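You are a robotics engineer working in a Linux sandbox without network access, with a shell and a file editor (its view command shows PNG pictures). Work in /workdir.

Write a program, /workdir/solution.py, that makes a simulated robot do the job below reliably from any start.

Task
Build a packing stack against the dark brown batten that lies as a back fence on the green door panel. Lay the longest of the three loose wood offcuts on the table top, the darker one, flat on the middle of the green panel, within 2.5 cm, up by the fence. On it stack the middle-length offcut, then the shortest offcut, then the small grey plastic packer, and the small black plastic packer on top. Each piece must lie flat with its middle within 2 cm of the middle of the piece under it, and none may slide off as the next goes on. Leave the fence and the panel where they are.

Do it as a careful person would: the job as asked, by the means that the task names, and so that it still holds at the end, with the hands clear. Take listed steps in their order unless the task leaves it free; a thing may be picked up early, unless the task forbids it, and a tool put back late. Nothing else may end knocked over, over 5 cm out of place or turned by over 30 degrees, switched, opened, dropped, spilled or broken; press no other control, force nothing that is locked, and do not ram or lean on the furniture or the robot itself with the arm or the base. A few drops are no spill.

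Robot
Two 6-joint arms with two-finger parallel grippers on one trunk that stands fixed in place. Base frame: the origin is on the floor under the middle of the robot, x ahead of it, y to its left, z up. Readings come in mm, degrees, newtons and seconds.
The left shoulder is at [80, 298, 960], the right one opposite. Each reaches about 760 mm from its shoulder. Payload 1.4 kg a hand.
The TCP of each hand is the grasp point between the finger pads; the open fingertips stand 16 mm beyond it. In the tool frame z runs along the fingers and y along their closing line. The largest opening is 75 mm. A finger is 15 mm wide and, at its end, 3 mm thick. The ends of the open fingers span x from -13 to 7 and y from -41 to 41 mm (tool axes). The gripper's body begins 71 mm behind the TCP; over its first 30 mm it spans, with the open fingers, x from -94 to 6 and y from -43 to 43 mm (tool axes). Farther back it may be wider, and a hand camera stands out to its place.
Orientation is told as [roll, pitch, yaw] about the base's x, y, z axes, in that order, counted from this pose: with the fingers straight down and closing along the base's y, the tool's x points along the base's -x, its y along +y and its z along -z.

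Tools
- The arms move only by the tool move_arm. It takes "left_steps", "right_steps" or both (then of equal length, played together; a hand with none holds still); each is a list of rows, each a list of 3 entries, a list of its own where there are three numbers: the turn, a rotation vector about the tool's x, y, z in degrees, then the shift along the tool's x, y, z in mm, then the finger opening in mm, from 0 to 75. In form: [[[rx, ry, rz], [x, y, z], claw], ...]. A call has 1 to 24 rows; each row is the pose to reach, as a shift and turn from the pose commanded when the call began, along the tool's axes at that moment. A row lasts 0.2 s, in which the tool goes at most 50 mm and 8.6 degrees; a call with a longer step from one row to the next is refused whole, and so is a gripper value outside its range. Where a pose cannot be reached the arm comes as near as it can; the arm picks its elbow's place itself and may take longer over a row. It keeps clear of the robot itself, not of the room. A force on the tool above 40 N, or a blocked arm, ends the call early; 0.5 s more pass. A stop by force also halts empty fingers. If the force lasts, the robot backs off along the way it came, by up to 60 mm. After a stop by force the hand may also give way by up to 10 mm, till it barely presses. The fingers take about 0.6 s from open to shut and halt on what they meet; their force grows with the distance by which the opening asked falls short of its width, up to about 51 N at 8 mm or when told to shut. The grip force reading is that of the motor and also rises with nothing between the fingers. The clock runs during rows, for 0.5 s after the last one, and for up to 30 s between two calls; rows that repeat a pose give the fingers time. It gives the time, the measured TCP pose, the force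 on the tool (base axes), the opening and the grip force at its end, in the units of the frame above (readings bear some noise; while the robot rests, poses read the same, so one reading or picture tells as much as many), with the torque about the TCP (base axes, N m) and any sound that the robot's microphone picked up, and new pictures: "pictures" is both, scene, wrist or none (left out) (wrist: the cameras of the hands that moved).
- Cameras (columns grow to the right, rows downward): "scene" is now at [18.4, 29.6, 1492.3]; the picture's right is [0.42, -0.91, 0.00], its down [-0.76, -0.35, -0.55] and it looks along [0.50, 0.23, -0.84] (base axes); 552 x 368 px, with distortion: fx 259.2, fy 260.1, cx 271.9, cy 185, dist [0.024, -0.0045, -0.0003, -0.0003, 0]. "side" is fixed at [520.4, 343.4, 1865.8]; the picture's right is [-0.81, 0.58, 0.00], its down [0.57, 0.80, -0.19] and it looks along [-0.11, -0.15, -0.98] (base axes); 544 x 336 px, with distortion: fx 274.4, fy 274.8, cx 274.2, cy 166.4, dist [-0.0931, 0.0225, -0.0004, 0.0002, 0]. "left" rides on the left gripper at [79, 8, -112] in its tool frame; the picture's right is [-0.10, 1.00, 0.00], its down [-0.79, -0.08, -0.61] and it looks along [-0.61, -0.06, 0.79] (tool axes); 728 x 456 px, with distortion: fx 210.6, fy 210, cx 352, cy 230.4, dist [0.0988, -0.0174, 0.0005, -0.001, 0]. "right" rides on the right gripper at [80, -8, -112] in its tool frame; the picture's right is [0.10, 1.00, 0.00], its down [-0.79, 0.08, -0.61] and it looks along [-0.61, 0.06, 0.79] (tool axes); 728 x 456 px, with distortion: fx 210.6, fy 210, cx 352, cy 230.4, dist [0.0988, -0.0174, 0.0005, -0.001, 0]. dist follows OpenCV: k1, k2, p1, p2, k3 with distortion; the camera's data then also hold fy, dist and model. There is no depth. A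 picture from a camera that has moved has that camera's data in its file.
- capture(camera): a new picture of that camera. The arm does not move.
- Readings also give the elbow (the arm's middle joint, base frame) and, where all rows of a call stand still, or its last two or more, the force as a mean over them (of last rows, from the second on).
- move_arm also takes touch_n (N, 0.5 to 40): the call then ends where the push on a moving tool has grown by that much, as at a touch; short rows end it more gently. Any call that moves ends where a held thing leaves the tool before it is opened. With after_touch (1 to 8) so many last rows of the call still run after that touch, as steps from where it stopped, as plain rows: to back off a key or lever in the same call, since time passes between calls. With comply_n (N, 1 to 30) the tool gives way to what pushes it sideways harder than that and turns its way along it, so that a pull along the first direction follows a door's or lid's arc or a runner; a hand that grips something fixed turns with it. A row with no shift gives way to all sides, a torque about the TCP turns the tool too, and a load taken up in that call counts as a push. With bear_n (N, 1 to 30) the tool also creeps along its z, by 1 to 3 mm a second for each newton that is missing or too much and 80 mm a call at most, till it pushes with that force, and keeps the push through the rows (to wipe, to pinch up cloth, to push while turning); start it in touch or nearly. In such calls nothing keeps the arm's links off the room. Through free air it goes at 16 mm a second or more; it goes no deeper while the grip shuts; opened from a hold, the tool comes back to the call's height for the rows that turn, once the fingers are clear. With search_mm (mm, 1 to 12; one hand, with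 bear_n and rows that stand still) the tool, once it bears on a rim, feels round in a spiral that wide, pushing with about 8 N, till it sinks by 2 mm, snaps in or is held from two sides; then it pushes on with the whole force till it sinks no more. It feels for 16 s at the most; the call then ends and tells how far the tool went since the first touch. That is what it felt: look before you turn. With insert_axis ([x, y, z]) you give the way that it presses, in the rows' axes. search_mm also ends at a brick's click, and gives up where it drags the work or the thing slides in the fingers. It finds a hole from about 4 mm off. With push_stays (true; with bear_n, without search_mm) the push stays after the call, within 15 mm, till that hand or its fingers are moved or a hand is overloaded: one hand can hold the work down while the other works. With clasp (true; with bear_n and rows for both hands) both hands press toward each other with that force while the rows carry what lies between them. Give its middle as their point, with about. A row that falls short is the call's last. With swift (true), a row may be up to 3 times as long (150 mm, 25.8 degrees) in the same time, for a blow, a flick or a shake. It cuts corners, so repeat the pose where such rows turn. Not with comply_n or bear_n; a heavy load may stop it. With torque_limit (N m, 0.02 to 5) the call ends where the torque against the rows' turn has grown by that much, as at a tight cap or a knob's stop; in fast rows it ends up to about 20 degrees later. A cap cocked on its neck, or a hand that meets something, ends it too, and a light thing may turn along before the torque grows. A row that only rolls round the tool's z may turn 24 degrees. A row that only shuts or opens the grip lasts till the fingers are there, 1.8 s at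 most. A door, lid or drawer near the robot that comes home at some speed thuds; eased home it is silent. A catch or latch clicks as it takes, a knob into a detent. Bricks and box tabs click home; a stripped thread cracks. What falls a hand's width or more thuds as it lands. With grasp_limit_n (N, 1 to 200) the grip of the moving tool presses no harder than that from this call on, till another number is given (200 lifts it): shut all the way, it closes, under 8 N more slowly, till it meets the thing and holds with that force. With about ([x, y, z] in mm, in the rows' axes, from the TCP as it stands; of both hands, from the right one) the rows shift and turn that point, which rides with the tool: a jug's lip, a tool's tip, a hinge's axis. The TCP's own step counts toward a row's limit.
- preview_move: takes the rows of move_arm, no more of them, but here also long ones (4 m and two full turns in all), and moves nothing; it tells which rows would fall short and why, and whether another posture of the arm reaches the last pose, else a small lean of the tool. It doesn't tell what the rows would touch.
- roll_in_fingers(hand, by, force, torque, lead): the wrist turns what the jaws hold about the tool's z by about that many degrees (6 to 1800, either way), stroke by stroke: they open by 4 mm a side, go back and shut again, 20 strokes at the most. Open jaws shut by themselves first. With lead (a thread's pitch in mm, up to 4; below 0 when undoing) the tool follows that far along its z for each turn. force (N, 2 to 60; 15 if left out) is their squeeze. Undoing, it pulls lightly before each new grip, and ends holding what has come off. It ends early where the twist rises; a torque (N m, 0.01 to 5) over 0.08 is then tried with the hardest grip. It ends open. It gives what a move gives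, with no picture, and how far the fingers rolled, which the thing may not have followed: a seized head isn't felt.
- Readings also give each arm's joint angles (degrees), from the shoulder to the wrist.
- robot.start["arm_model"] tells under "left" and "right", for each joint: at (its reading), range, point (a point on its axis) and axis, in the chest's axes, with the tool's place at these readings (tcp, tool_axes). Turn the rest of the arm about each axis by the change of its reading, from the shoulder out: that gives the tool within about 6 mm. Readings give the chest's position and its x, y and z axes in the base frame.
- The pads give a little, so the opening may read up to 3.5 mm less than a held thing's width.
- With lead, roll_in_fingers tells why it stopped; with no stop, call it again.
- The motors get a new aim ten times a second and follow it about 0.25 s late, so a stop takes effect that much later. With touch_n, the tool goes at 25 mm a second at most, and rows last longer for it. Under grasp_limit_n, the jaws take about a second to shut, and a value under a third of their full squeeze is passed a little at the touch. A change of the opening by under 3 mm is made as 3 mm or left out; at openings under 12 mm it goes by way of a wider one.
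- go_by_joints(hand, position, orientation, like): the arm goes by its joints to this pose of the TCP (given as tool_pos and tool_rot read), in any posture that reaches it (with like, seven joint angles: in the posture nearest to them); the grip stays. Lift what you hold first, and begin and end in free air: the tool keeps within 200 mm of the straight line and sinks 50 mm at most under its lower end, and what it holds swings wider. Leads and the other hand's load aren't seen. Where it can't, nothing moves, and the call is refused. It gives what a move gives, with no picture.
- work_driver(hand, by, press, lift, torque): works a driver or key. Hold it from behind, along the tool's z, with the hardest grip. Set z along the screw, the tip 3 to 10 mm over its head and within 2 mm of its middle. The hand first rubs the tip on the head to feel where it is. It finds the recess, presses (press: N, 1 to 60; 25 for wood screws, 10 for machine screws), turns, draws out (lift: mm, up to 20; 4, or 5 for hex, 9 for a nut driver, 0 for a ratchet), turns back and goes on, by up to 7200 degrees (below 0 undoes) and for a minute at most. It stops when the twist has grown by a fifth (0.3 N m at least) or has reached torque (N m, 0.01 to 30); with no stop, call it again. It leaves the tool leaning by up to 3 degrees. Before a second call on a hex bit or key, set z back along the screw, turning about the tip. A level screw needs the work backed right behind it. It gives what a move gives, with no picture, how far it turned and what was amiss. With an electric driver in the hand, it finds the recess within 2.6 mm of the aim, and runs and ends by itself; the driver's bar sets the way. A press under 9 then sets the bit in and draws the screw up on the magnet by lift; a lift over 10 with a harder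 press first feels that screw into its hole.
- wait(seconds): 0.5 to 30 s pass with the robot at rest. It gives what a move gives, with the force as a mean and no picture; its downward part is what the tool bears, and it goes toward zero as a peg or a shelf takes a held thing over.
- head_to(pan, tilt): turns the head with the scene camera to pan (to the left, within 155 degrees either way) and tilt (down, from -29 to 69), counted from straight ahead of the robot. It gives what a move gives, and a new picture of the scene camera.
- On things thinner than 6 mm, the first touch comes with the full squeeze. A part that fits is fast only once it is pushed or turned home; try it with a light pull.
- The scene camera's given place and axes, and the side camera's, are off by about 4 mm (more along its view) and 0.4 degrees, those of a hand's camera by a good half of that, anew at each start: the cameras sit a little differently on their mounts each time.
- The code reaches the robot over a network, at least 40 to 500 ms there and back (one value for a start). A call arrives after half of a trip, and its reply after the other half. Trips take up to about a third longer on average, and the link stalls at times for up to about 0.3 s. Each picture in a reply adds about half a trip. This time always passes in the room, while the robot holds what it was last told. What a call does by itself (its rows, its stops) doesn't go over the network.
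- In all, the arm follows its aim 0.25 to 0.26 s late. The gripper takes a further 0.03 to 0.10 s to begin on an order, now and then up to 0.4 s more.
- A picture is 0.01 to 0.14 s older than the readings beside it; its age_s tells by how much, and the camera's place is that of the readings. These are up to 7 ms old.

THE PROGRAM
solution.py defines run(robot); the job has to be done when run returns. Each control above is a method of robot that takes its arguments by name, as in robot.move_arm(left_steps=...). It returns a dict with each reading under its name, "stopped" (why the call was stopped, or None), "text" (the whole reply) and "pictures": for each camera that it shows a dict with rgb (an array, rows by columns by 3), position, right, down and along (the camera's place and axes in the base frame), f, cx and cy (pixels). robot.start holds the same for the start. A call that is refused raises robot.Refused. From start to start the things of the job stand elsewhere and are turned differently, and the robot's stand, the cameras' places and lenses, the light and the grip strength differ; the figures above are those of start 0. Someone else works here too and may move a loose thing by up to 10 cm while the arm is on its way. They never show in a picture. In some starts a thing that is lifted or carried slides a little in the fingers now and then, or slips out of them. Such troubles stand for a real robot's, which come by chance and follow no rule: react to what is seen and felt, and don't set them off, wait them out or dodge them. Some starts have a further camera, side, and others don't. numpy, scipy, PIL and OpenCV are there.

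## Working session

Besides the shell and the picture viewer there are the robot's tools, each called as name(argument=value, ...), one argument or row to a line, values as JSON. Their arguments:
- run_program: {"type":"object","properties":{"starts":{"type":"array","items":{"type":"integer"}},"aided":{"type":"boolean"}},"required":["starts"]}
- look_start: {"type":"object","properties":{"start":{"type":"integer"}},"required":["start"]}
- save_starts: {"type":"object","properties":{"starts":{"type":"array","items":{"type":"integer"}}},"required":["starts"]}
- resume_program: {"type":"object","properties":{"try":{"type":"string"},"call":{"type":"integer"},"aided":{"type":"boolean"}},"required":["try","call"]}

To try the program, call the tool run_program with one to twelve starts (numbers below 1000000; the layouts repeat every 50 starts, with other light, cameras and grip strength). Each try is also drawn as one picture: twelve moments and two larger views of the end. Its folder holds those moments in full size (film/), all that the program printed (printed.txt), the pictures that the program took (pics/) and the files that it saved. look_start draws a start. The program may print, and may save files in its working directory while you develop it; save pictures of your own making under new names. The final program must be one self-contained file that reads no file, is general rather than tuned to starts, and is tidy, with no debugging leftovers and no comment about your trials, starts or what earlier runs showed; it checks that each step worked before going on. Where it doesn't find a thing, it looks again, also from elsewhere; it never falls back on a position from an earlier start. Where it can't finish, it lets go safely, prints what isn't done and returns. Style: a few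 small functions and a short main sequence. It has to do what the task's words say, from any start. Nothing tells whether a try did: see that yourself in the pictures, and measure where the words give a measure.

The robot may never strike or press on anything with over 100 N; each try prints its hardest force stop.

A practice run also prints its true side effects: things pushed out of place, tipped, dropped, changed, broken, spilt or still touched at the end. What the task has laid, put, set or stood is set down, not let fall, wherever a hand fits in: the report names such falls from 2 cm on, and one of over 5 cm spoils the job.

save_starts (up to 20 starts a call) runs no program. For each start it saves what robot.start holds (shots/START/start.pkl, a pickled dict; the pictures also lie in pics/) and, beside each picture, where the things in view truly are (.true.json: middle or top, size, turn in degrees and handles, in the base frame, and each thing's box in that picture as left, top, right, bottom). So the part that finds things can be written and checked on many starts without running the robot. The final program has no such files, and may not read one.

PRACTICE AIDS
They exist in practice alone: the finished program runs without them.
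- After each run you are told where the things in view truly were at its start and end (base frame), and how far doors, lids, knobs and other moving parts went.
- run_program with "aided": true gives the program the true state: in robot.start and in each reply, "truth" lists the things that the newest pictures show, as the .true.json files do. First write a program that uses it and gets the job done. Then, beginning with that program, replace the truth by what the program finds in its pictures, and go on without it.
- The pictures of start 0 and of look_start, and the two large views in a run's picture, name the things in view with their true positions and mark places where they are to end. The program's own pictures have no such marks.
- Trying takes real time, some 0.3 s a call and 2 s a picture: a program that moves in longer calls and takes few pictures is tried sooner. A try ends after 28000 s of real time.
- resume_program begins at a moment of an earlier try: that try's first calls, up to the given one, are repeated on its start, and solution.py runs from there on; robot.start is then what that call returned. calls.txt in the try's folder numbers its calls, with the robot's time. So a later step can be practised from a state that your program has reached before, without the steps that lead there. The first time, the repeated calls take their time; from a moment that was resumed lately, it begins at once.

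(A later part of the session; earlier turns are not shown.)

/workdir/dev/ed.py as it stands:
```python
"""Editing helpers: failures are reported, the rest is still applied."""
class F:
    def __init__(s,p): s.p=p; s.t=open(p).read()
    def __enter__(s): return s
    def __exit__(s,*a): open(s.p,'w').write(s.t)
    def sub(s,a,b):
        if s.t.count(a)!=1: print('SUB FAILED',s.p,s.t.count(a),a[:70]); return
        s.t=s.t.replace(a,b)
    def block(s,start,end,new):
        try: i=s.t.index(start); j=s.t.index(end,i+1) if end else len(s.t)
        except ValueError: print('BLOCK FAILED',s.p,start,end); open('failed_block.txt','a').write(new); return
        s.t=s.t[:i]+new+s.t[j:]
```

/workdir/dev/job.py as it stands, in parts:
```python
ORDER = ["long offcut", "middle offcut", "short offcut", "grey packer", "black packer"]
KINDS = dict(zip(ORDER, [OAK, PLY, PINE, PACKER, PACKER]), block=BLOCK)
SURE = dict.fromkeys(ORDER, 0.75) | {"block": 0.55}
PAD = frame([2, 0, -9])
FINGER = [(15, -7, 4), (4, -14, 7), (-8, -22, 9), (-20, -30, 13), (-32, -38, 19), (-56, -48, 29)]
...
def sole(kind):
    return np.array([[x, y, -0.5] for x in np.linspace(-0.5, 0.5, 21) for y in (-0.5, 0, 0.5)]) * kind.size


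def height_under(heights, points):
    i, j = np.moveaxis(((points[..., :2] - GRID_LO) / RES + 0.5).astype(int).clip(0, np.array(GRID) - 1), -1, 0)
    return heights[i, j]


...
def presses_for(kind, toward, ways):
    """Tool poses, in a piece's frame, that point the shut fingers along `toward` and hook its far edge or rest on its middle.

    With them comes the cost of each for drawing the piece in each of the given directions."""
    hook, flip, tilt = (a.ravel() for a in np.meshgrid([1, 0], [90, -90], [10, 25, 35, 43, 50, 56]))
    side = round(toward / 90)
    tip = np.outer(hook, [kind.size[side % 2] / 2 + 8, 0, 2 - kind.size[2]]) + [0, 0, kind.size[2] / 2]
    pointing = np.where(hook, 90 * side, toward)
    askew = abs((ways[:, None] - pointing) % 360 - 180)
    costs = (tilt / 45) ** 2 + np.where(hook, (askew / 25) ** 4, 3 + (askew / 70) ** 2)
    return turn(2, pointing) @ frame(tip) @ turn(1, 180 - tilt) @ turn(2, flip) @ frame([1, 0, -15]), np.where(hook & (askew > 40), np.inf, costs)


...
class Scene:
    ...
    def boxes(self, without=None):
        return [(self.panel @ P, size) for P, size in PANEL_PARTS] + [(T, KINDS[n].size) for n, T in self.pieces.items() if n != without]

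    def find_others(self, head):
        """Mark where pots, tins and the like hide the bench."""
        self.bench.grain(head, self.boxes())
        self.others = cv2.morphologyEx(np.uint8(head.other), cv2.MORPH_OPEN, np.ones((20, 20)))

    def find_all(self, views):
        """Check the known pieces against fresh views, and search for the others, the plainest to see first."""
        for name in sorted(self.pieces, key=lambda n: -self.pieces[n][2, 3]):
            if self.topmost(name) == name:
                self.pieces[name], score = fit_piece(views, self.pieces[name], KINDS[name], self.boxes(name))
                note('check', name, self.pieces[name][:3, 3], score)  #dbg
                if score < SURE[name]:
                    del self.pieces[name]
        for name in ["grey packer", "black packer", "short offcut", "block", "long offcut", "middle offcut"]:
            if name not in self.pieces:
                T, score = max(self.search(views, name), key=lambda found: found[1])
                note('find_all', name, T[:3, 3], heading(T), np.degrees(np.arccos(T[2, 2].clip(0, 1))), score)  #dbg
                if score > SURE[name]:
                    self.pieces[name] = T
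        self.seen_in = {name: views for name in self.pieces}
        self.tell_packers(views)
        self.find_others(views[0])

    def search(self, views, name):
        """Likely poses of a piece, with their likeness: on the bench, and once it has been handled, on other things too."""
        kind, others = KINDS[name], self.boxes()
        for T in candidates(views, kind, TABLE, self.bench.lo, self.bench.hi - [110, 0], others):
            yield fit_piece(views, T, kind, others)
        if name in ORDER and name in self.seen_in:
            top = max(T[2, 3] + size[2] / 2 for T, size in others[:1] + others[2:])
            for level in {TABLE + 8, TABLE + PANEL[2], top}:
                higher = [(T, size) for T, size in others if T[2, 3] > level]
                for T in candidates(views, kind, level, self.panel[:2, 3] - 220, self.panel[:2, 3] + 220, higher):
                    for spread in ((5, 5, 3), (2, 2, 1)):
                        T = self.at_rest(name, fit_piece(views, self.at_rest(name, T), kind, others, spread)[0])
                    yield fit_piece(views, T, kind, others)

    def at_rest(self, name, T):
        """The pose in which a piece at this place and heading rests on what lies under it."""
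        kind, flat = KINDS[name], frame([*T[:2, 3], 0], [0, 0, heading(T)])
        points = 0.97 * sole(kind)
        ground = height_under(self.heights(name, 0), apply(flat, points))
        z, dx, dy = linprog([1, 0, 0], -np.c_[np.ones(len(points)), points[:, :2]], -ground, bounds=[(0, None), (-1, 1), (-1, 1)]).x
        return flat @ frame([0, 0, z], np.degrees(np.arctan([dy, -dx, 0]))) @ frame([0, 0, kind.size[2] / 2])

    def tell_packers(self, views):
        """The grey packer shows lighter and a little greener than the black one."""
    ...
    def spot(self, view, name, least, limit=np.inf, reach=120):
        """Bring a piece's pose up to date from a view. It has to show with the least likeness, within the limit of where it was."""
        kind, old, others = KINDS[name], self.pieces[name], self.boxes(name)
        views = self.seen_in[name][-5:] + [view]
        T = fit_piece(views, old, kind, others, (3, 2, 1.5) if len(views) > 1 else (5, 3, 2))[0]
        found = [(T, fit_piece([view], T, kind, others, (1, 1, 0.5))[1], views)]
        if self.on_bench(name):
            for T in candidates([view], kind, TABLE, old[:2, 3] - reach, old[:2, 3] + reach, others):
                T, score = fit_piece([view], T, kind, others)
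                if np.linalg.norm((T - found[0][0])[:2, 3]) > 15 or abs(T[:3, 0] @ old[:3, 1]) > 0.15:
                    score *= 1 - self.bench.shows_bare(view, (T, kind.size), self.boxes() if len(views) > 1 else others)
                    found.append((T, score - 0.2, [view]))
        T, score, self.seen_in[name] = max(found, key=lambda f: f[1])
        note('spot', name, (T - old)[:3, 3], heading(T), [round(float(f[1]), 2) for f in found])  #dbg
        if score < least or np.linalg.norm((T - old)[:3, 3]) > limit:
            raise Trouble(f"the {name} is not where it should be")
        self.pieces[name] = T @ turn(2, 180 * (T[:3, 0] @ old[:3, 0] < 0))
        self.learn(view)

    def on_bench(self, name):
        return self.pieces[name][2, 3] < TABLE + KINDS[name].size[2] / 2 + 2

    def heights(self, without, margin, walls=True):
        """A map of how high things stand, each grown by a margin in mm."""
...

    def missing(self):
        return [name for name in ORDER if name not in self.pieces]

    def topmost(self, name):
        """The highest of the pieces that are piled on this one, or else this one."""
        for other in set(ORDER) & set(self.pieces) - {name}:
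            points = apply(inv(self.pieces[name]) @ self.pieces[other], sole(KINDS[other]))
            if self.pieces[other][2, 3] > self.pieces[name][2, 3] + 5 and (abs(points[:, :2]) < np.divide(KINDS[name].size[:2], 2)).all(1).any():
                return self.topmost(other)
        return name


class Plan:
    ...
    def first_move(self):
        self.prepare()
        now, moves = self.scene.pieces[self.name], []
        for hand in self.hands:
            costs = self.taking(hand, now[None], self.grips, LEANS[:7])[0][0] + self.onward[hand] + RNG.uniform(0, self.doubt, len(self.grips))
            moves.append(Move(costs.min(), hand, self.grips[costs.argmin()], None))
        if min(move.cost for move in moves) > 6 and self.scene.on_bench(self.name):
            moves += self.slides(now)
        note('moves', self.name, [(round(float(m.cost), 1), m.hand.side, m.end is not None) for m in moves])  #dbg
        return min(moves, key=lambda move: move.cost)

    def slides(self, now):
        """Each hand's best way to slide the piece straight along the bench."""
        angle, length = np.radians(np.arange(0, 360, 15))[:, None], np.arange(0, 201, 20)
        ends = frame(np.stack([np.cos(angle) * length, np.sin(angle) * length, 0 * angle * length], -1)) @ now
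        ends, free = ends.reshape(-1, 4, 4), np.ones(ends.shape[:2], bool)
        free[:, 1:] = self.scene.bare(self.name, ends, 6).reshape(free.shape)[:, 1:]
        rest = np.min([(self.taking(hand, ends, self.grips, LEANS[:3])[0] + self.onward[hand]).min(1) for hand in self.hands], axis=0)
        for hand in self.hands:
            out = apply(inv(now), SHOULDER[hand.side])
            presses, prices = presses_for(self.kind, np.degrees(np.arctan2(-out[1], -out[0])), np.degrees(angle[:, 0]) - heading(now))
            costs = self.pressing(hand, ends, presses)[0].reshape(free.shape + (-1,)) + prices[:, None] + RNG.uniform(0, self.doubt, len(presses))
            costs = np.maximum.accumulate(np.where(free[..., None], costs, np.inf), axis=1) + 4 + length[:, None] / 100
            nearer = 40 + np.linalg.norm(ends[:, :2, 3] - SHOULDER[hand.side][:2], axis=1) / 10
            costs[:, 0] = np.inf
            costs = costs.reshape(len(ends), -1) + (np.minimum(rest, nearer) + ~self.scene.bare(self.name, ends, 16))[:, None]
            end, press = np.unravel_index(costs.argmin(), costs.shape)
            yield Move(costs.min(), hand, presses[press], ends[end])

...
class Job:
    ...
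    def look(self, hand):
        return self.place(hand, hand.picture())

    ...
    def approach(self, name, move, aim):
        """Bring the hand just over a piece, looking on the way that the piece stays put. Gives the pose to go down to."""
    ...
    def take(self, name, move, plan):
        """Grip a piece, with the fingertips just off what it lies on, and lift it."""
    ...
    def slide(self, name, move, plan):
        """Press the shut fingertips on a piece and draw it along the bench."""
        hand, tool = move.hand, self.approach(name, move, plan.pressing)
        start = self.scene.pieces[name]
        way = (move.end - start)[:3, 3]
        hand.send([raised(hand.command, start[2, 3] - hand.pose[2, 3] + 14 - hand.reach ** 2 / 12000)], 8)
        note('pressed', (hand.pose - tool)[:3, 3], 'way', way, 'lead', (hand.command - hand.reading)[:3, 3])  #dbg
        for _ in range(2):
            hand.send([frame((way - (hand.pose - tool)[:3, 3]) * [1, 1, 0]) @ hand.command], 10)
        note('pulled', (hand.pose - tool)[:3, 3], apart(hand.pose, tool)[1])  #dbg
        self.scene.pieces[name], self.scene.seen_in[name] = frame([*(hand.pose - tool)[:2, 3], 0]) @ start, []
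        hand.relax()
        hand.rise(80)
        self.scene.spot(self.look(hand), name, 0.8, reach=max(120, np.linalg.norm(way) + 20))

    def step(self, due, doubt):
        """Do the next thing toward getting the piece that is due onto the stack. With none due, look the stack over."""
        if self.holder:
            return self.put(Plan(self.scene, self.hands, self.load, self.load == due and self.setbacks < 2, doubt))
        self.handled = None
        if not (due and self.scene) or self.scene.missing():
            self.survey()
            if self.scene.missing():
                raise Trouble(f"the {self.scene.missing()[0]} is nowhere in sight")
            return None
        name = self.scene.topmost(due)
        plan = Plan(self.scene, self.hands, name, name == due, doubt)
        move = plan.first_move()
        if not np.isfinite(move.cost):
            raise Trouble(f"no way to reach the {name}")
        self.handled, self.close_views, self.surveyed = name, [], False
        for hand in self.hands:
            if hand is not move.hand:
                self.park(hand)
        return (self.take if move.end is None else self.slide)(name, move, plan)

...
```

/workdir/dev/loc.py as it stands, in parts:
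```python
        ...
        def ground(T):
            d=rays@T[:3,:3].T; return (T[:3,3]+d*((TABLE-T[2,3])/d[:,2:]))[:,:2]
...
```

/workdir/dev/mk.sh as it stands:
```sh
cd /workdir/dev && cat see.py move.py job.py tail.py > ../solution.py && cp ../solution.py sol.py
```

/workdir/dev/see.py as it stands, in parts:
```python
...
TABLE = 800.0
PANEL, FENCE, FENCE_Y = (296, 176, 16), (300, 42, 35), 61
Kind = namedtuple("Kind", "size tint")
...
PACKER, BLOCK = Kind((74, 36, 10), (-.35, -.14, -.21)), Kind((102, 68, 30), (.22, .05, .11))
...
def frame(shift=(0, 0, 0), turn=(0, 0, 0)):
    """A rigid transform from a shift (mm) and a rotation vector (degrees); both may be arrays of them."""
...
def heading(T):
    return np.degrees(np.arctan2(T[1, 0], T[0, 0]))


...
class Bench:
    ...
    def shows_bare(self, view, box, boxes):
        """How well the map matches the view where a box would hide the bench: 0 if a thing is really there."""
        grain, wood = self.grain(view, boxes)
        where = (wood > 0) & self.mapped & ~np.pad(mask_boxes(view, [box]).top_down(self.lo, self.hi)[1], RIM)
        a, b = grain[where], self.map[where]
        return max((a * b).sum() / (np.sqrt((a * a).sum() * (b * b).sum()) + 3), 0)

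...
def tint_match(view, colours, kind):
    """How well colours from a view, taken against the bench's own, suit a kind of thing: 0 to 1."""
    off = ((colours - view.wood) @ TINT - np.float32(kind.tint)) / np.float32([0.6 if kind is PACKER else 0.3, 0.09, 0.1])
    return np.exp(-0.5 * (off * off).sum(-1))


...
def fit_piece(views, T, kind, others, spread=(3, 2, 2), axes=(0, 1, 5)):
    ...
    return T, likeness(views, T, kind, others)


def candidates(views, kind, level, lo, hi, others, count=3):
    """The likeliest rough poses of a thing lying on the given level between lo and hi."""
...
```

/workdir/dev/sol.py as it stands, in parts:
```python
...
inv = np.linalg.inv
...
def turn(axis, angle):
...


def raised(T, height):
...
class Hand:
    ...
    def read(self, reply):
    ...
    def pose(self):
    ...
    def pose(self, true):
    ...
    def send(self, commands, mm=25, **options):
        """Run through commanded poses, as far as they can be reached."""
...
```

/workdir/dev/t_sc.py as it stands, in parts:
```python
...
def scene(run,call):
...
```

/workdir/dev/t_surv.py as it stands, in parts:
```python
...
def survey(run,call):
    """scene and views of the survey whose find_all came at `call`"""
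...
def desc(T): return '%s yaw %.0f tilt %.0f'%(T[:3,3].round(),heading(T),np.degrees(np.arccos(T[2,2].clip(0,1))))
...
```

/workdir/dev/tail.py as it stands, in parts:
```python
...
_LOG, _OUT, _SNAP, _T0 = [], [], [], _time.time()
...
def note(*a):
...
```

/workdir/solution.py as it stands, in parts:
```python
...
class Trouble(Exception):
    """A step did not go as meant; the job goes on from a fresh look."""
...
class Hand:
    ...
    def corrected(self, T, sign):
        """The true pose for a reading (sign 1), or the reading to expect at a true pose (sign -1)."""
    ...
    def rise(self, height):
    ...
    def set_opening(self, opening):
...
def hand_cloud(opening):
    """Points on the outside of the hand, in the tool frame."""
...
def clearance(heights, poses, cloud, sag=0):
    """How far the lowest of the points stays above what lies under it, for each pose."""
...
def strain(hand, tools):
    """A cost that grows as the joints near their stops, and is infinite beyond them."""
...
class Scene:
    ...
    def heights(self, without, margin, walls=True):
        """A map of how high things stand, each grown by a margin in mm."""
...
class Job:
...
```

View /workdir/v/a.png

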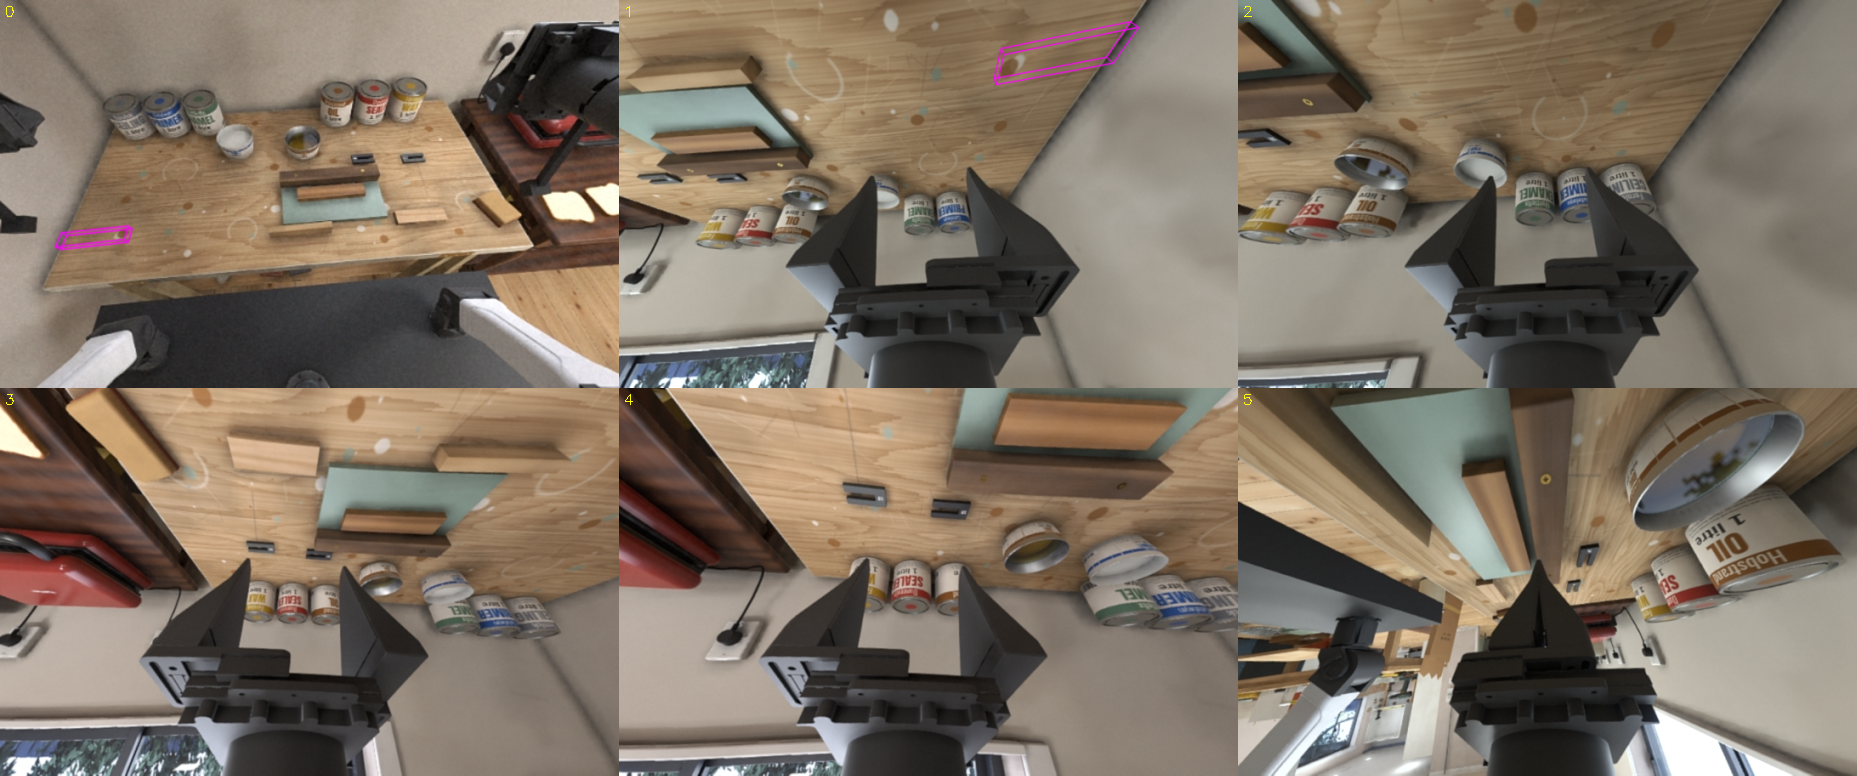

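```bash
cd /workdir/dev; export OMP_NUM_THREADS=1 OPENBLAS_NUM_THREADS=1
cp job.py job_v3.py; cp see.py see_v3.py
cat > /tmp/e.py <<'EOF'
from ed import F
with F('see.py') as s:
    s.sub("np.float32([0.6 if kind is PACKER else 0.3, 0.09, 0.1])","np.float32([0.6 if kind.tint == PACKER.tint else 0.3, 0.09, 0.1])")
with F('job.py') as s:
    s.sub('''SURE = dict.fromkeys(ORDER, 0.75) | {"block": 0.55}
''','''ON_EDGE = {name: name + " on edge" for name in ORDER}
KINDS |= {ON_EDGE[name]: Kind(np.take(KINDS[name].size, [0, 2, 1]), KINDS[name].tint) for name in ORDER}
SURE = dict.fromkeys(KINDS, 0.75) | {"block": 0.55}
''')
    s.sub('''np.where(hook & (askew > 40), np.inf, costs)''','''np.where(hook & ((askew > 40) | on_edge(kind)), np.inf, costs)''')
    s.sub('''def height_under(''','''def on_edge(kind):
    return kind.size[2] > kind.size[1]


def height_under(''')
    s.block('''    def find_all(self, views):''','''    def at_rest(''','''    def find_all(self, views):
        """Search fresh views for the pieces that are missing, and check the known ones against them."""
        self.find_missing(views)
        for name in sorted(self.pieces, key=lambda n: -self.pieces[n][2, 3]):
            if self.topmost(name) == name:
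                self.pieces[name], score = fit_piece(views, self.pieces[name], KINDS[name], self.boxes(name))
                note('check', name, self.pieces[name][:3, 3], score)  #dbg
                if score < SURE[name]:
                    del self.pieces[name]
                    self.find_missing(views)
        self.seen_in |= dict.fromkeys(self.pieces, views)
        self.tell_packers(views)
        self.find_others(views[0])

    def find_missing(self, views):
        """Search for the plainest pieces first. One that has been seen before may have fallen onto its edge."""
        for name in ["grey packer", "black packer", "short offcut", "block", "long offcut", "middle offcut"]:
            if not self.known(name):
                fell = name in ORDER and name in self.seen_in
                found = [(score, form, T) for form in [name, ON_EDGE.get(name)][:1 + fell] for T, score in self.search(views, form, fell)
                         if not fell or self.bench.shows_bare(views[0], (T, KINDS[form].size), self.boxes()) < 0.75]
                score, form, T = max(found, key=lambda f: f[0], default=(0, name, None))
                if found: note('find_all', form, T[:3, 3], heading(T), np.degrees(np.arccos(T[2, 2].clip(0, 1))), score, 'other form', max([f[0] for f in found if f[1] != form], default=0.0))  #dbg
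                if score > SURE[form]:
                    self.pieces[form] = T

    def search(self, views, name, fell):
        """Likely poses of a piece, with their likeness: on the bench, and if it may have fallen, on other things too."""
        kind, others = KINDS[name], self.boxes()
        for T in candidates(views, kind, TABLE, self.bench.lo, self.bench.hi - [110, 0], others):
            yield fit_piece(views, T, kind, others)
        if fell:
            lo, hi = np.maximum(self.panel[:2, 3] - 200, self.bench.lo + 30), self.panel[:2, 3] + 200
            for level in {TABLE + 8} | {round(T[2, 3] + size[2] / 2) for T, size in others if T[2, 3] > TABLE + 20} | {TABLE + PANEL[2]}:
                for T in candidates(views, kind, level, lo, hi, [(T, size) for T, size in others if T[2, 3] > level], 2):
                    for spread in ((4, 4, 3), (5, 5, 3), (2, 2, 1)):
                        T = self.at_rest(name, fit_piece(views, T, kind, others, spread)[0])
                    yield fit_piece(views, T, kind, others)

''')
    s.sub('''    def missing(self):
        return [name for name in ORDER if name not in self.pieces]
''','''    def known(self, name):
        return name in self.pieces or ON_EDGE.get(name) in self.pieces

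    def missing(self):
        return [name for name in ORDER if not self.known(name)]
''')
    s.sub('''for other in set(ORDER) & set(self.pieces) - {name}:''','''for other in sorted(set(self.pieces) - {name, "block"}):''')
    s.sub('''        if min(move.cost for move in moves) > 6 and self.scene.on_bench(self.name):
            moves += self.slides(now)
''','''        if on_edge(self.kind):
            moves = list(self.slides(now, heading(now) + np.array([90, -90]), np.array([0, 45])))
        elif min(move.cost for move in moves) > (6 if self.scene.on_bench(self.name) else 60):
            moves += self.slides(now, np.arange(0, 360, 15), np.arange(0, 201, 20))
''')
    s.sub('''    def slides(self, now):
        """Each hand's best way to slide the piece straight along the bench."""
        angle, length = np.radians(np.arange(0, 360, 15))[:, None], np.arange(0, 201, 20)
        ends = frame(np.stack([np.cos(angle) * length, np.sin(angle) * length, 0 * angle * length], -1)) @ now
''','''    def slides(self, now, ways, length):
        """Each hand's best way to draw the piece straight along, in one of the given directions and by one of the lengths."""
        ends = frame(turn(2, ways)[:, None, :3, 0] * length[:, None]) @ now
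''')
    s.sub('''np.degrees(angle[:, 0]) - heading(now))''','''ways - heading(now))''')
    s.sub('''        """Press the shut fingertips on a piece and draw it along the bench."""
        hand, tool = move.hand, self.approach(name, move, plan.pressing)
        start = self.scene.pieces[name]
        way = (move.end - start)[:3, 3]
        hand.send([raised(hand.command, start[2, 3] - hand.pose[2, 3] + 14 - hand.reach ** 2 / 12000)], 8)
''','''        """Press the shut fingertips on a piece and draw it along. That rolls a piece on edge over."""
        hand, tool = move.hand, self.approach(name, move, plan.pressing)
        start = self.scene.pieces[name]
        way, level = (move.end - start)[:3, 3], start[2, 3] + max(KINDS[name].size[2] / 2 + 4, 14)
        hand.send([raised(hand.command, level - hand.pose[2, 3] - hand.reach ** 2 / 12000)], 8)
''')
    s.sub('''        self.scene.spot(self.look(hand), name, 0.8, reach=max(120, np.linalg.norm(way) + 20))
''','''        if on_edge(KINDS[name]):
            del self.scene.pieces[name]
        else:
            self.scene.spot(self.look(hand), name, 0.8, reach=max(120, np.linalg.norm(way) + 20))
''')
    s.sub('''        name = self.scene.topmost(due)
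''','''        name = self.scene.topmost(next((form for form in ON_EDGE.values() if form in self.scene.pieces), due))
''')
EOF
python /tmp/e.py; sh mk.sh
cat > t_drop.py <<'EOF'
import sys,re,glob
from t_surv import *
KEY={'long':'oak','middle':'ply','short':'pin','grey':'pac','black':'pac'}
cases=[]
for d in sorted(sum([glob.glob(f'/workdir/runs/{a}*') for a in sys.argv[2:]],[])):
    N=open(d+'/notes.txt').read().split('\n')
    for i,l in enumerate(N):
        if 'TROUBLE' in l and ('left the tool' in l or 'slipped' in l):
            name=' '.join(next(x for x in N[i::-1] if '] moves' in x).split()[3:5])
            cases.append((d[14:],int(next(x for x in N[i:] if '] panel' in x)[1:].split()[0]),name))
for run,c,name in cases[int(sys.argv[1])::2]:
    sc,views,truth,_=survey(run,c); sc.pieces.pop(name,None)
    before=set(sc.pieces); sol._OUT.clear(); t=time.time()
    sc.find_others(views[0]); sc.find_all(views)
    print(run,c,'%.0fs'%(time.time()-t),'lost',before-set(sc.pieces),[o[6:] for o in sol._OUT if 'find_all' in o],'TRUE',[([int(v) for v in t['centre']],int(t['yaw']),int(t['tilt'])) for t in truth if t['name'][:3]==KEY[name.split()[0]]],flush=True)
EOF
(timeout 560 python t_drop.py 0 017 > /tmp/d0.txt 2>&1 &  timeout 560 python t_drop.py 1 017 > /tmp/d1.txt 2>&1; wait); sort /tmp/d0.txt /tmp/d1.txt
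```

```text
017_start51 119 30s lost set() ['find_all middle offcut [355.4 533.4 809.5] 92.07 0.00 0.86'] TRUE [([327, -17, 821], -89, 90)]
017_start51 51 32s lost set() ['find_all long offcut [404.4  -4.  825.5] 96.70 0.00 1.30'] TRUE [([408, 0, 825], -84, 0)]
017_start52 52 25s lost set() ['find_all long offcut [199.5  78.2 809.5] 89.77 0.00 0.84'] TRUE [([424, -12, 860], -159, 0)]
017_start53 128 28s lost set() ['find_all middle offcut [466.3 116.5 860.5] 19.03 0.00 1.49'] TRUE [([472, 116, 861], -161, 0)]
017_start53 199 32s lost set() ['find_all short offcut [474.4  -6.2 825.5] 9.44 0.00 1.34'] TRUE [([480, -6, 825], -170, 180)]
017_start53 266 30s lost set() ['find_all grey packer [477.7  -8.4 821. ] 32.02 0.00 1.44'] TRUE [([484, -8, 821], -148, 0), ([556, -296, 805], -90, 0)]
017_start53 333 28s lost set() ['find_all black packer [482.7  13.9 821. ] 25.99 0.00 1.46'] TRUE [([463, 69, 878], -179, 0), ([489, 14, 821], 26, 180)]
017_start53 52 31s lost set() ['find_all long offcut [480.2  35.5 825.5] -1.61 0.00 1.29'] TRUE [([486, 36, 825], 178, 180)]
017_start55 122 26s lost set() ['find_all middle offcut [418.5 -19.8 825.5] 31.45 0.00 1.67'] TRUE [([416, -30, 825], 31, 0)]
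017_start55 189 29s lost set() ['find_all short offcut [ 481.6 -231.9  809.5] 24.92 0.00 1.65'] TRUE []
017_start55 256 31s lost set() ['find_all grey packer [ 636.5 -240.6  815. ] 91.18 0.00 1.57'] TRUE [([443, -146, 869], -152, 90), ([646, -260, 805], -90, 0)]
017_start55 52 26s lost set() ['find_all long offcut [411.7 -11.1 825.5] 163.52 0.00 1.28'] TRUE [([409, -21, 825], -16, 0)]
017_start57 126 29s lost set() ['find_all middle offcut [388.4 581.9 809.5] 88.58 0.00 0.95'] TRUE [([513, 38, 833], -92, 17)]
017_start57 292 33s lost set() ['find_all short offcut [ 475.9 -151.3  825.5] 38.00 0.00 1.95'] TRUE [([480, -150, 825], 39, 180)]
017_start57 357 27s lost set() ['find_all grey packer [ 449.4 -144.2  821. ] 54.97 0.00 1.63'] TRUE [([453, -143, 821], -124, 0), ([612, -472, 805], -90, 0)]
017_start57 55 38s lost set() ['find_all long offcut [523.6  16.1 825.5] 49.35 0.00 1.11'] TRUE [([525, 17, 825], -130, 180)]
017_start59 145 56s lost {'long offcut'} ['find_all long offcut [459.3  46.8 825.5] 74.44 0.00 0.68', 'find_all middle offcut [483.3  94.3 825.5] 76.70 0.00 1.04'] TRUE [([474, 93, 844], -103, 0)]
017_start59 75 36s lost set() ['find_all long offcut [473.   95.7 825.5] 79.81 0.00 1.73'] TRUE [([465, 93, 825], -100, 0)]
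017_start64 120 47s lost set() ['find_all long offcut [200.2  70.  809.5] 89.67 0.00 0.91', 'find_all middle offcut [197.8 -61.4 830.8] 90.65 38.18 1.11'] TRUE [([377, -96, 844], 161, 0)]
017_start64 52 30s lost set() ['find_all long offcut [408.7  56.4 809.5] 144.54 0.00 1.13'] TRUE [([403, 58, 809], -35, 180)]
017_start73 132 22s lost set() ['find_all middle offcut [379.7 531.9 809.5] 89.04 0.00 0.90'] TRUE [([442, -112, 856], -49, 90)]
017_start73 60 26s lost set() ['find_all long offcut [436.6  29.8 847.4] 21.81 21.52 0.93'] TRUE [([434, 24, 848], -159, 24)]Traceback (most recent call last):
  File "/tmp/e.py", line 1, in <module>
    from ed import F
ModuleNotFoundError: No module named 'ed'
```

```bash
cd /workdir/dev; export OMP_NUM_THREADS=1 OPENBLAS_NUM_THREADS=1
PYTHONPATH=. python /tmp/e.py && sh mk.sh
(python t_drop.py 0 017 > /tmp/d0.txt 2>&1 &  python t_drop.py 1 017 > /tmp/d1.txt 2>&1; wait); sort /tmp/d0.txt /tmp/d1.txt | sed 's/find_all //g; s/lost set() //; s/017_start//'
```

```text
Still running in the background as job /tmp/bash_jobs.1000/ee7d0227bad2 (pid 6197).
```

```bash
cat /tmp/bash_jobs.1000/ee7d0227bad2/stdout /tmp/bash_jobs.1000/ee7d0227bad2/stderr
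```

```text
51 119 66s ['middle offcut on edge [323.6 -20.7 821. ] 91.02 0.00 1.24 other form 0.69'] TRUE [([327, -17, 821], -89, 90)]
51 51 59s ['long offcut [404.4  -4.  825.5] 96.69 0.00 1.30 other form 0.71'] TRUE [([408, 0, 825], -84, 0)]
52 52 66s ['long offcut [429.3 -11.1 860.5] 21.59 0.00 1.19 other form 0.68'] TRUE [([424, -12, 860], -159, 0)]
53 128 70s ['middle offcut [466.3 116.5 860.5] 19.04 0.00 1.49 other form 0.77'] TRUE [([472, 116, 861], -161, 0)]
53 199 82s ['short offcut [474.5  -6.2 825.5] 9.60 0.00 1.34 other form 0.80'] TRUE [([480, -6, 825], -170, 180)]
53 266 94s ['grey packer [477.7  -8.4 821. ] 32.00 0.00 1.44 other form 1.41'] TRUE [([484, -8, 821], -148, 0), ([556, -296, 805], -90, 0)]
53 333 96s ['black packer [482.8  13.9 821. ] 25.84 0.00 1.46 other form 1.01'] TRUE [([463, 69, 878], -179, 0), ([489, 14, 821], 26, 180)]
53 52 62s ['long offcut [480.3  35.5 825.5] -1.60 0.00 1.29 other form 0.73'] TRUE [([486, 36, 825], 178, 180)]
55 122 70s ['middle offcut on edge [408.5 -50.4 837. ] 18.89 0.00 0.84 other form 0.63'] TRUE [([416, -30, 825], 31, 0)]
55 189 70s ['short offcut [ 481.6 -231.9  809.5] 24.93 0.00 1.65 other form 0.90'] TRUE []
55 256 83s ['grey packer on edge [ 444.4 -134.7  869. ] 28.10 0.00 1.63 other form 1.56'] TRUE [([443, -146, 869], -152, 90), ([646, -260, 805], -90, 0)]
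55 52 59s ['long offcut [411.7 -11.1 825.5] 163.53 0.00 1.28 other form 0.52'] TRUE [([409, -21, 825], -16, 0)]
57 126 59s ['middle offcut [510.4  39.9 832.7] 88.92 20.40 0.86 other form 0.67'] TRUE [([513, 38, 833], -92, 17)]
57 292 75s ['short offcut [ 475.9 -151.3  825.5] 38.02 0.00 1.95 other form 0.70'] TRUE [([480, -150, 825], 39, 180)]
57 357 69s ['grey packer [ 449.5 -144.2  821. ] 55.03 0.00 1.63 other form 1.09'] TRUE [([453, -143, 821], -124, 0), ([612, -472, 805], -90, 0)]
57 55 62s ['long offcut [523.7  16.1 825.5] 49.29 0.00 1.11 other form 0.61'] TRUE [([525, 17, 825], -130, 180)]
59 145 66s ['middle offcut [484.2  94.5 850.8] 76.76 21.44 1.41 other form 0.77'] TRUE [([474, 93, 844], -103, 0)]
59 75 59s ['long offcut [473.   95.6 825.5] 79.83 0.00 1.73 other form 0.68'] TRUE [([465, 93, 825], -100, 0)]
64 120 50s ['middle offcut [381.3 -97.7 849. ] 159.08 43.01 0.97 other form 0.74'] TRUE [([377, -96, 844], 161, 0)]
64 52 54s ['long offcut [408.7  56.4 809.5] 144.55 0.00 1.13 other form 0.73'] TRUE [([403, 58, 809], -35, 180)]
73 132 54s ['middle offcut on edge [ 444.9 -108.   856. ] 131.51 0.00 1.50 other form 0.90'] TRUE [([442, -112, 856], -49, 90)]
73 60 57s ['long offcut [436.5  29.8 847.6] 21.87 21.52 0.93 other form 0.73'] TRUE [([434, 24, 848], -159, 24)]
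```

```bash
cd /workdir/dev; export OMP_NUM_THREADS=1 OPENBLAS_NUM_THREADS=1
cat > /tmp/e.py <<'EOF'
from ed import F
with F('job.py') as s:
    s.sub('''for T in candidates(views, kind, level, lo, hi, [(T, size) for T, size in others if T[2, 3] > level], 2):''',
          '''for T in candidates(views, kind, level, lo, hi, [(T, size) for T, size in others if T[2, 3] > level or T[2, 3] < TABLE + 6]):''')
    s.sub('''points = 0.97 * sole(kind)''','''points = sole(kind) * [0.95, 0.75, 1]''')
    s.sub('''Kind(np.take(KINDS[name].size, [0, 2, 1]), KINDS[name].tint) for name in ORDER}''','''Kind(tuple(KINDS[name].size[k] for k in (0, 2, 1)), KINDS[name].tint) for name in ORDER}''')
EOF
PYTHONPATH=. python /tmp/e.py && sh mk.sh
sed -i 's/^for run,c,name in cases.*/import os\nif os.environ.get("ONLY"): cases=[c for c in cases if str(c[1]) in os.environ["ONLY"].split()]\nfor run,c,name in cases[int(sys.argv[1])::2]:/' t_drop.py
export ONLY="266 122 256 126 145 120 60 333"
(python t_drop.py 0 017 > /tmp/d0.txt 2>&1 &  python t_drop.py 1 017 > /tmp/d1.txt 2>&1; wait); sort /tmp/d0.txt /tmp/d1.txt | sed 's/find_all //g; s/lost set() //; s/017_start//'
```

```text
53 266 109s ['grey packer [477.7  -8.4 821. ] 32.02 0.00 1.44 other form 1.41'] TRUE [([484, -8, 821], -148, 0), ([556, -296, 805], -90, 0)]
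53 333 115s ['black packer [482.7  13.9 821. ] 25.99 0.00 1.46 other form 1.01'] TRUE [([463, 69, 878], -179, 0), ([489, 14, 821], 26, 180)]
55 122 79s ['middle offcut on edge [408.5 -50.5 837. ] 18.74 0.00 0.85 other form 0.72'] TRUE [([416, -30, 825], 31, 0)]
55 256 92s ['grey packer on edge [ 444.4 -134.8  869. ] 28.07 0.00 1.63 other form 1.14'] TRUE [([443, -146, 869], -152, 90), ([646, -260, 805], -90, 0)]
57 126 77s ['middle offcut [509.7  39.8 831.9] 89.87 22.27 0.88 other form 0.58'] TRUE [([513, 38, 833], -92, 17)]
59 145 89s ['middle offcut [485.9  94.  849.7] 76.56 26.93 1.31 other form 0.77'] TRUE [([474, 93, 844], -103, 0)]
64 120 72s ['middle offcut [381.5 -96.4 848.5] 160.36 45.00 0.85 other form 0.79'] TRUE [([377, -96, 844], 161, 0)]
73 60 81s ['long offcut [436.   29.4 847.7] 21.70 23.16 0.96 other form 0.73'] TRUE [([434, 24, 848], -159, 24)]
```

```bash
cd /workdir/dev; export OMP_NUM_THREADS=1 OPENBLAS_NUM_THREADS=1
cat > /tmp/t.py <<'EOF'
from t_surv import *
for run,c,name,level in (('017_start64',120,ORDER[1],835),('017_start55',122,ORDER[1],816)):
    sc,views,truth,_=survey(run,c); sc.pieces.pop(name,None); sc.find_others(views[0])
    kind,others=KINDS[name],sc.boxes()
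    print({round(T[2, 3] + size[2] / 2) for T, size in others if T[2, 3] > TABLE + 20})
    lo, hi = np.maximum(sc.panel[:2, 3] - 200, sc.bench.lo + 30), sc.panel[:2, 3] + 200
    for T in candidates(views, kind, level, lo, hi, [(T, size) for T, size in others if T[2, 3] > level or T[2, 3] < TABLE + 6]):
        print('cand',desc(T))
        for spread in ((4, 4, 3), (5, 5, 3), (2, 2, 1)):
            T,s=fit_piece(views,T,kind,others,spread); print('  ',desc(T),round(s,2),(inv(sc.panel)@T)[:3,3], sc.bench.shows_bare(views[0],(T,kind.size),others)); T=sc.at_rest(name,T); print('   rest',desc(T))
EOF
PYTHONPATH=. python /tmp/t.py | head -50
```

```text
Traceback (most recent call last):
  File "/tmp/t.py", line 1, in <module>
    from t_surv import *
  File "/workdir/dev/t_surv.py", line 1, in <module>
    import sys,pickle,glob,time,sol
  File "/workdir/dev/sol.py", line 4, in <module>
    import cv2
ModuleNotFoundError: No module named 'cv2'
```

```bash
cd /workdir/dev; export OMP_NUM_THREADS=1 OPENBLAS_NUM_THREADS=1; echo $PYTHONPATH; cp /tmp/t.py t_tmp.py; python t_tmp.py | head -50
```

```text
{835, 851}
cand [383. -97. 844.] yaw 160 tilt 0
   [382. -98. 844.] yaw 160 tilt 0 1.73 [10.5 13.  36.5] 0.0
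   rest [384. -91. 842.] yaw 160 tilt 45
   [382. -97. 848.] yaw 160 tilt 45 0.89 [ 9.7 13.9 39.5] 0.0
   rest [384. -90. 842.] yaw 160 tilt 45
   [382. -96. 848.] yaw 160 tilt 45 0.85 [ 9.6 14.1 40.3] 0.0
   rest [384. -90. 842.] yaw 160 tilt 45
cand [293.  31. 844.] yaw 0 tilt 0
   [294.  24. 844.] yaw -6 tilt 0 0.68 [-110.1  103.1   36.5] 0.6682557
   rest [296.  31. 836.] yaw -10 tilt 46
   [298.  23. 843.] yaw -18 tilt 46 0.7 [-106.   102.9   35.4] 0.5785308
   rest [299.  27. 816.] yaw -18 tilt 27
   [296.  30. 816.] yaw -18 tilt 27 0.7 [-109.8  108.9    7.6] 0.5921645
   rest [296.  30. 810.] yaw -18 tilt 0
cand [301.  77. 844.] yaw 170 tilt 0
   [298.  72. 844.] yaw 163 tilt 0 0.68 [-120.   150.    36.5] 0.77953225
   rest [298.  72. 810.] yaw 163 tilt 0
   [301.  50. 810.] yaw 162 tilt 0 0.6 [-110.6  129.8    1.5] 0.66358995
   rest [301.  50. 809.] yaw 162 tilt 0
   [298.  43. 809.] yaw 162 tilt 0 0.66 [-111.8  122.5    1.5] 0.63928163
   rest [298.  43. 809.] yaw 162 tilt 0
{835, 851}
cand [419. -22. 826.] yaw 30 tilt 0
   [418. -20. 826.] yaw 31 tilt 0 1.67 [-31.5 -61.4  17.5] 0.82824796
   rest [418. -20. 826.] yaw 31 tilt 0
   [418. -20. 826.] yaw 31 tilt 0 1.67 [-31.5 -61.3  17.5] 0.82824796
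   rest [418. -20. 826.] yaw 31 tilt 0
   [418. -20. 826.] yaw 31 tilt 0 1.67 [-31.5 -61.3  17.5] 0.82824796
   rest [418. -20. 826.] yaw 31 tilt 0
cand [401. -20. 826.] yaw 45 tilt 0
   [418. -20. 826.] yaw 31 tilt 0 1.67 [-31.5 -61.3  17.5] 0.82824796
   rest [418. -20. 826.] yaw 31 tilt 0
   [418. -20. 826.] yaw 31 tilt 0 1.67 [-31.5 -61.3  17.5] 0.82824796
   rest [418. -20. 826.] yaw 31 tilt 0
   [418. -20. 826.] yaw 31 tilt 0 1.67 [-31.5 -61.3  17.5] 0.82824796
   rest [418. -20. 826.] yaw 31 tilt 0
cand [403.  -2. 826.] yaw 55 tilt 0
   [405.  -3. 826.] yaw 48 tilt 0 0.77 [-24.3 -81.5  17.5] 0.8299048
   rest [405.  -3. 826.] yaw 48 tilt 0
   [405.  -3. 826.] yaw 48 tilt 0 0.77 [-24.3 -81.5  17.5] 0.8299048
   rest [405.  -3. 826.] yaw 48 tilt 0
   [405.  -3. 826.] yaw 48 tilt 0 0.76 [-24.3 -81.6  17.5] 0.8299048
   rest [405.  -3. 826.] yaw 48 tilt 0
```

```bash
cd /workdir/dev; export OMP_NUM_THREADS=1 OPENBLAS_NUM_THREADS=1
cat > e.py <<'EOF'
from ed import F
with F('job.py') as s:
    s.sub('''np.degrees(np.arctan([dy, -dx, 0])))''','''np.degrees(np.arctan([dy, -dx, 0])) * (ground.max() > z + 1))''')
    s.sub('''points = sole(kind) * [0.95, 0.75, 1]''','''points = sole(kind) * [0.95, 0.85, 1]''')
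    s.sub('''if not fell or self.bench.shows_bare(views[0], (T, KINDS[form].size), self.boxes()) < 0.75]''',
          '''if not (fell and on_bench(T, KINDS[form])) or self.bench.shows_bare(views[0], (T, KINDS[form].size), self.boxes()) < 0.75]''')
    s.sub('''    def on_bench(self, name):
        return self.pieces[name][2, 3] < TABLE + KINDS[name].size[2] / 2 + 2

''','')
    s.sub('''def height_under(''','''def on_bench(T, kind):
    return T[2, 3] < TABLE + kind.size[2] / 2 + 2


def height_under(''')
    s.sub('''if self.on_bench(name):''','''if on_bench(old, kind):''')
    s.sub('''self.scene.on_bench(self.name)''','''on_bench(now, self.kind)''')
EOF
python e.py && sh mk.sh; grep -n "on_bench" job.py | cut -c1-100
export ONLY="122 126 145 120 119 52"
(python t_drop.py 0 017 > /tmp/d0.txt 2>&1 &  python t_drop.py 1 017 > /tmp/d1.txt 2>&1; wait); sort /tmp/d0.txt /tmp/d1.txt | sed 's/find_all //g; s/lost set() //; s/017_start//'
```

```text
31:def on_bench(T, kind):
143:                         if not (fell and on_bench(T, KINDS[form])) or self.bench.shows_bare(vie
188:        if on_bench(old, kind):
299:        elif min(move.cost for move in moves) > (6 if on_bench(now, self.kind) else 60):
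51 119 73s ['middle offcut on edge [323.7 -20.8 821. ] 91.05 0.00 1.24 other form 0.67'] TRUE [([327, -17, 821], -89, 90)]
52 52 73s ['long offcut [429.2 -11.2 860.5] 21.62 0.00 1.20 other form 0.69'] TRUE [([424, -12, 860], -159, 0)]
53 52 65s ['long offcut [480.2  35.5 825.5] -1.61 0.00 1.29 other form 0.73'] TRUE [([486, 36, 825], 178, 180)]
55 122 78s ['middle offcut [418.5 -19.7 825.5] 31.33 0.00 1.67 other form 0.85'] TRUE [([416, -30, 825], 31, 0)]
55 52 68s ['long offcut [411.7 -11.1 825.5] 163.52 0.00 1.28 other form 0.56'] TRUE [([409, -21, 825], -16, 0)]
57 126 70s ['middle offcut [510.7  39.4 831.4] 88.94 20.47 0.89 other form 0.67'] TRUE [([513, 38, 833], -92, 17)]
59 145 83s ['middle offcut [481.5  95.2 844.5] 76.70 0.00 2.03 other form 0.76'] TRUE [([474, 93, 844], -103, 0)]
64 120 62s ['middle offcut [382.1 -97.7 844.5] 160.21 0.00 1.73 other form 0.79'] TRUE [([377, -96, 844], 161, 0)]
64 52 68s ['long offcut [408.7  56.4 809.5] 144.52 0.00 1.13 other form 0.73'] TRUE [([403, 58, 809], -35, 180)]
```

```bash
cd /workdir/dev; export OMP_NUM_THREADS=1 OPENBLAS_NUM_THREADS=1
cat > drop.py <<'EOF'

_LIMIT = 4200
_R = np.random.default_rng(int(_time.time() * 1000) % 10**9)
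_DROPPED, _travel = set(_R.choice(ORDER, 2, replace=False)), Job.travel
def _drop_travel(job, hand, target, mm=30):
    if job.holder is not hand or job.load in _DROPPED or np.linalg.norm((target - job.scene.panel)[:2, 3]) > 70:
        return _travel(job, hand, target, mm)
    _DROPPED.add(job.load)
    piece = hand.pose @ inv(job.grip)
    rolled = [raised(piece, 15) @ turn(0, a) @ job.grip for a in (62, -62)]
    rolled = [T for T in rolled if np.isfinite(strain(hand, T[None])[0]) and clearance(job.scene.heights(job.load, 10), T, hand_cloud(60)) > 5]
    if rolled and 'packer' not in job.load:
        hand.rise(30)
        hand.send([hand.corrected(raised(rolled[0], 20), -1), hand.corrected(rolled[0], -1)], 20)
    else:
        send, gap = hand.send, _R.uniform(35, 150)
        def cut(commands, mm):
            far = np.linalg.norm((commands - commands[-1])[:, :2, 3], axis=1)
            send(commands[:max((far > gap).sum(), 1) + 1], mm)
        hand.send = cut
        try: _travel(job, hand, target, mm)
        finally: del hand.send
    hand.set_opening(70); hand.rise(60); hand.set_opening(0)
    raise Trouble("test drop, slipped")
Job.travel = _drop_travel
EOF
sh mk.sh; cat drop.py >> ../solution.py; python -c "import solution"
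```

```text
(no output)
```

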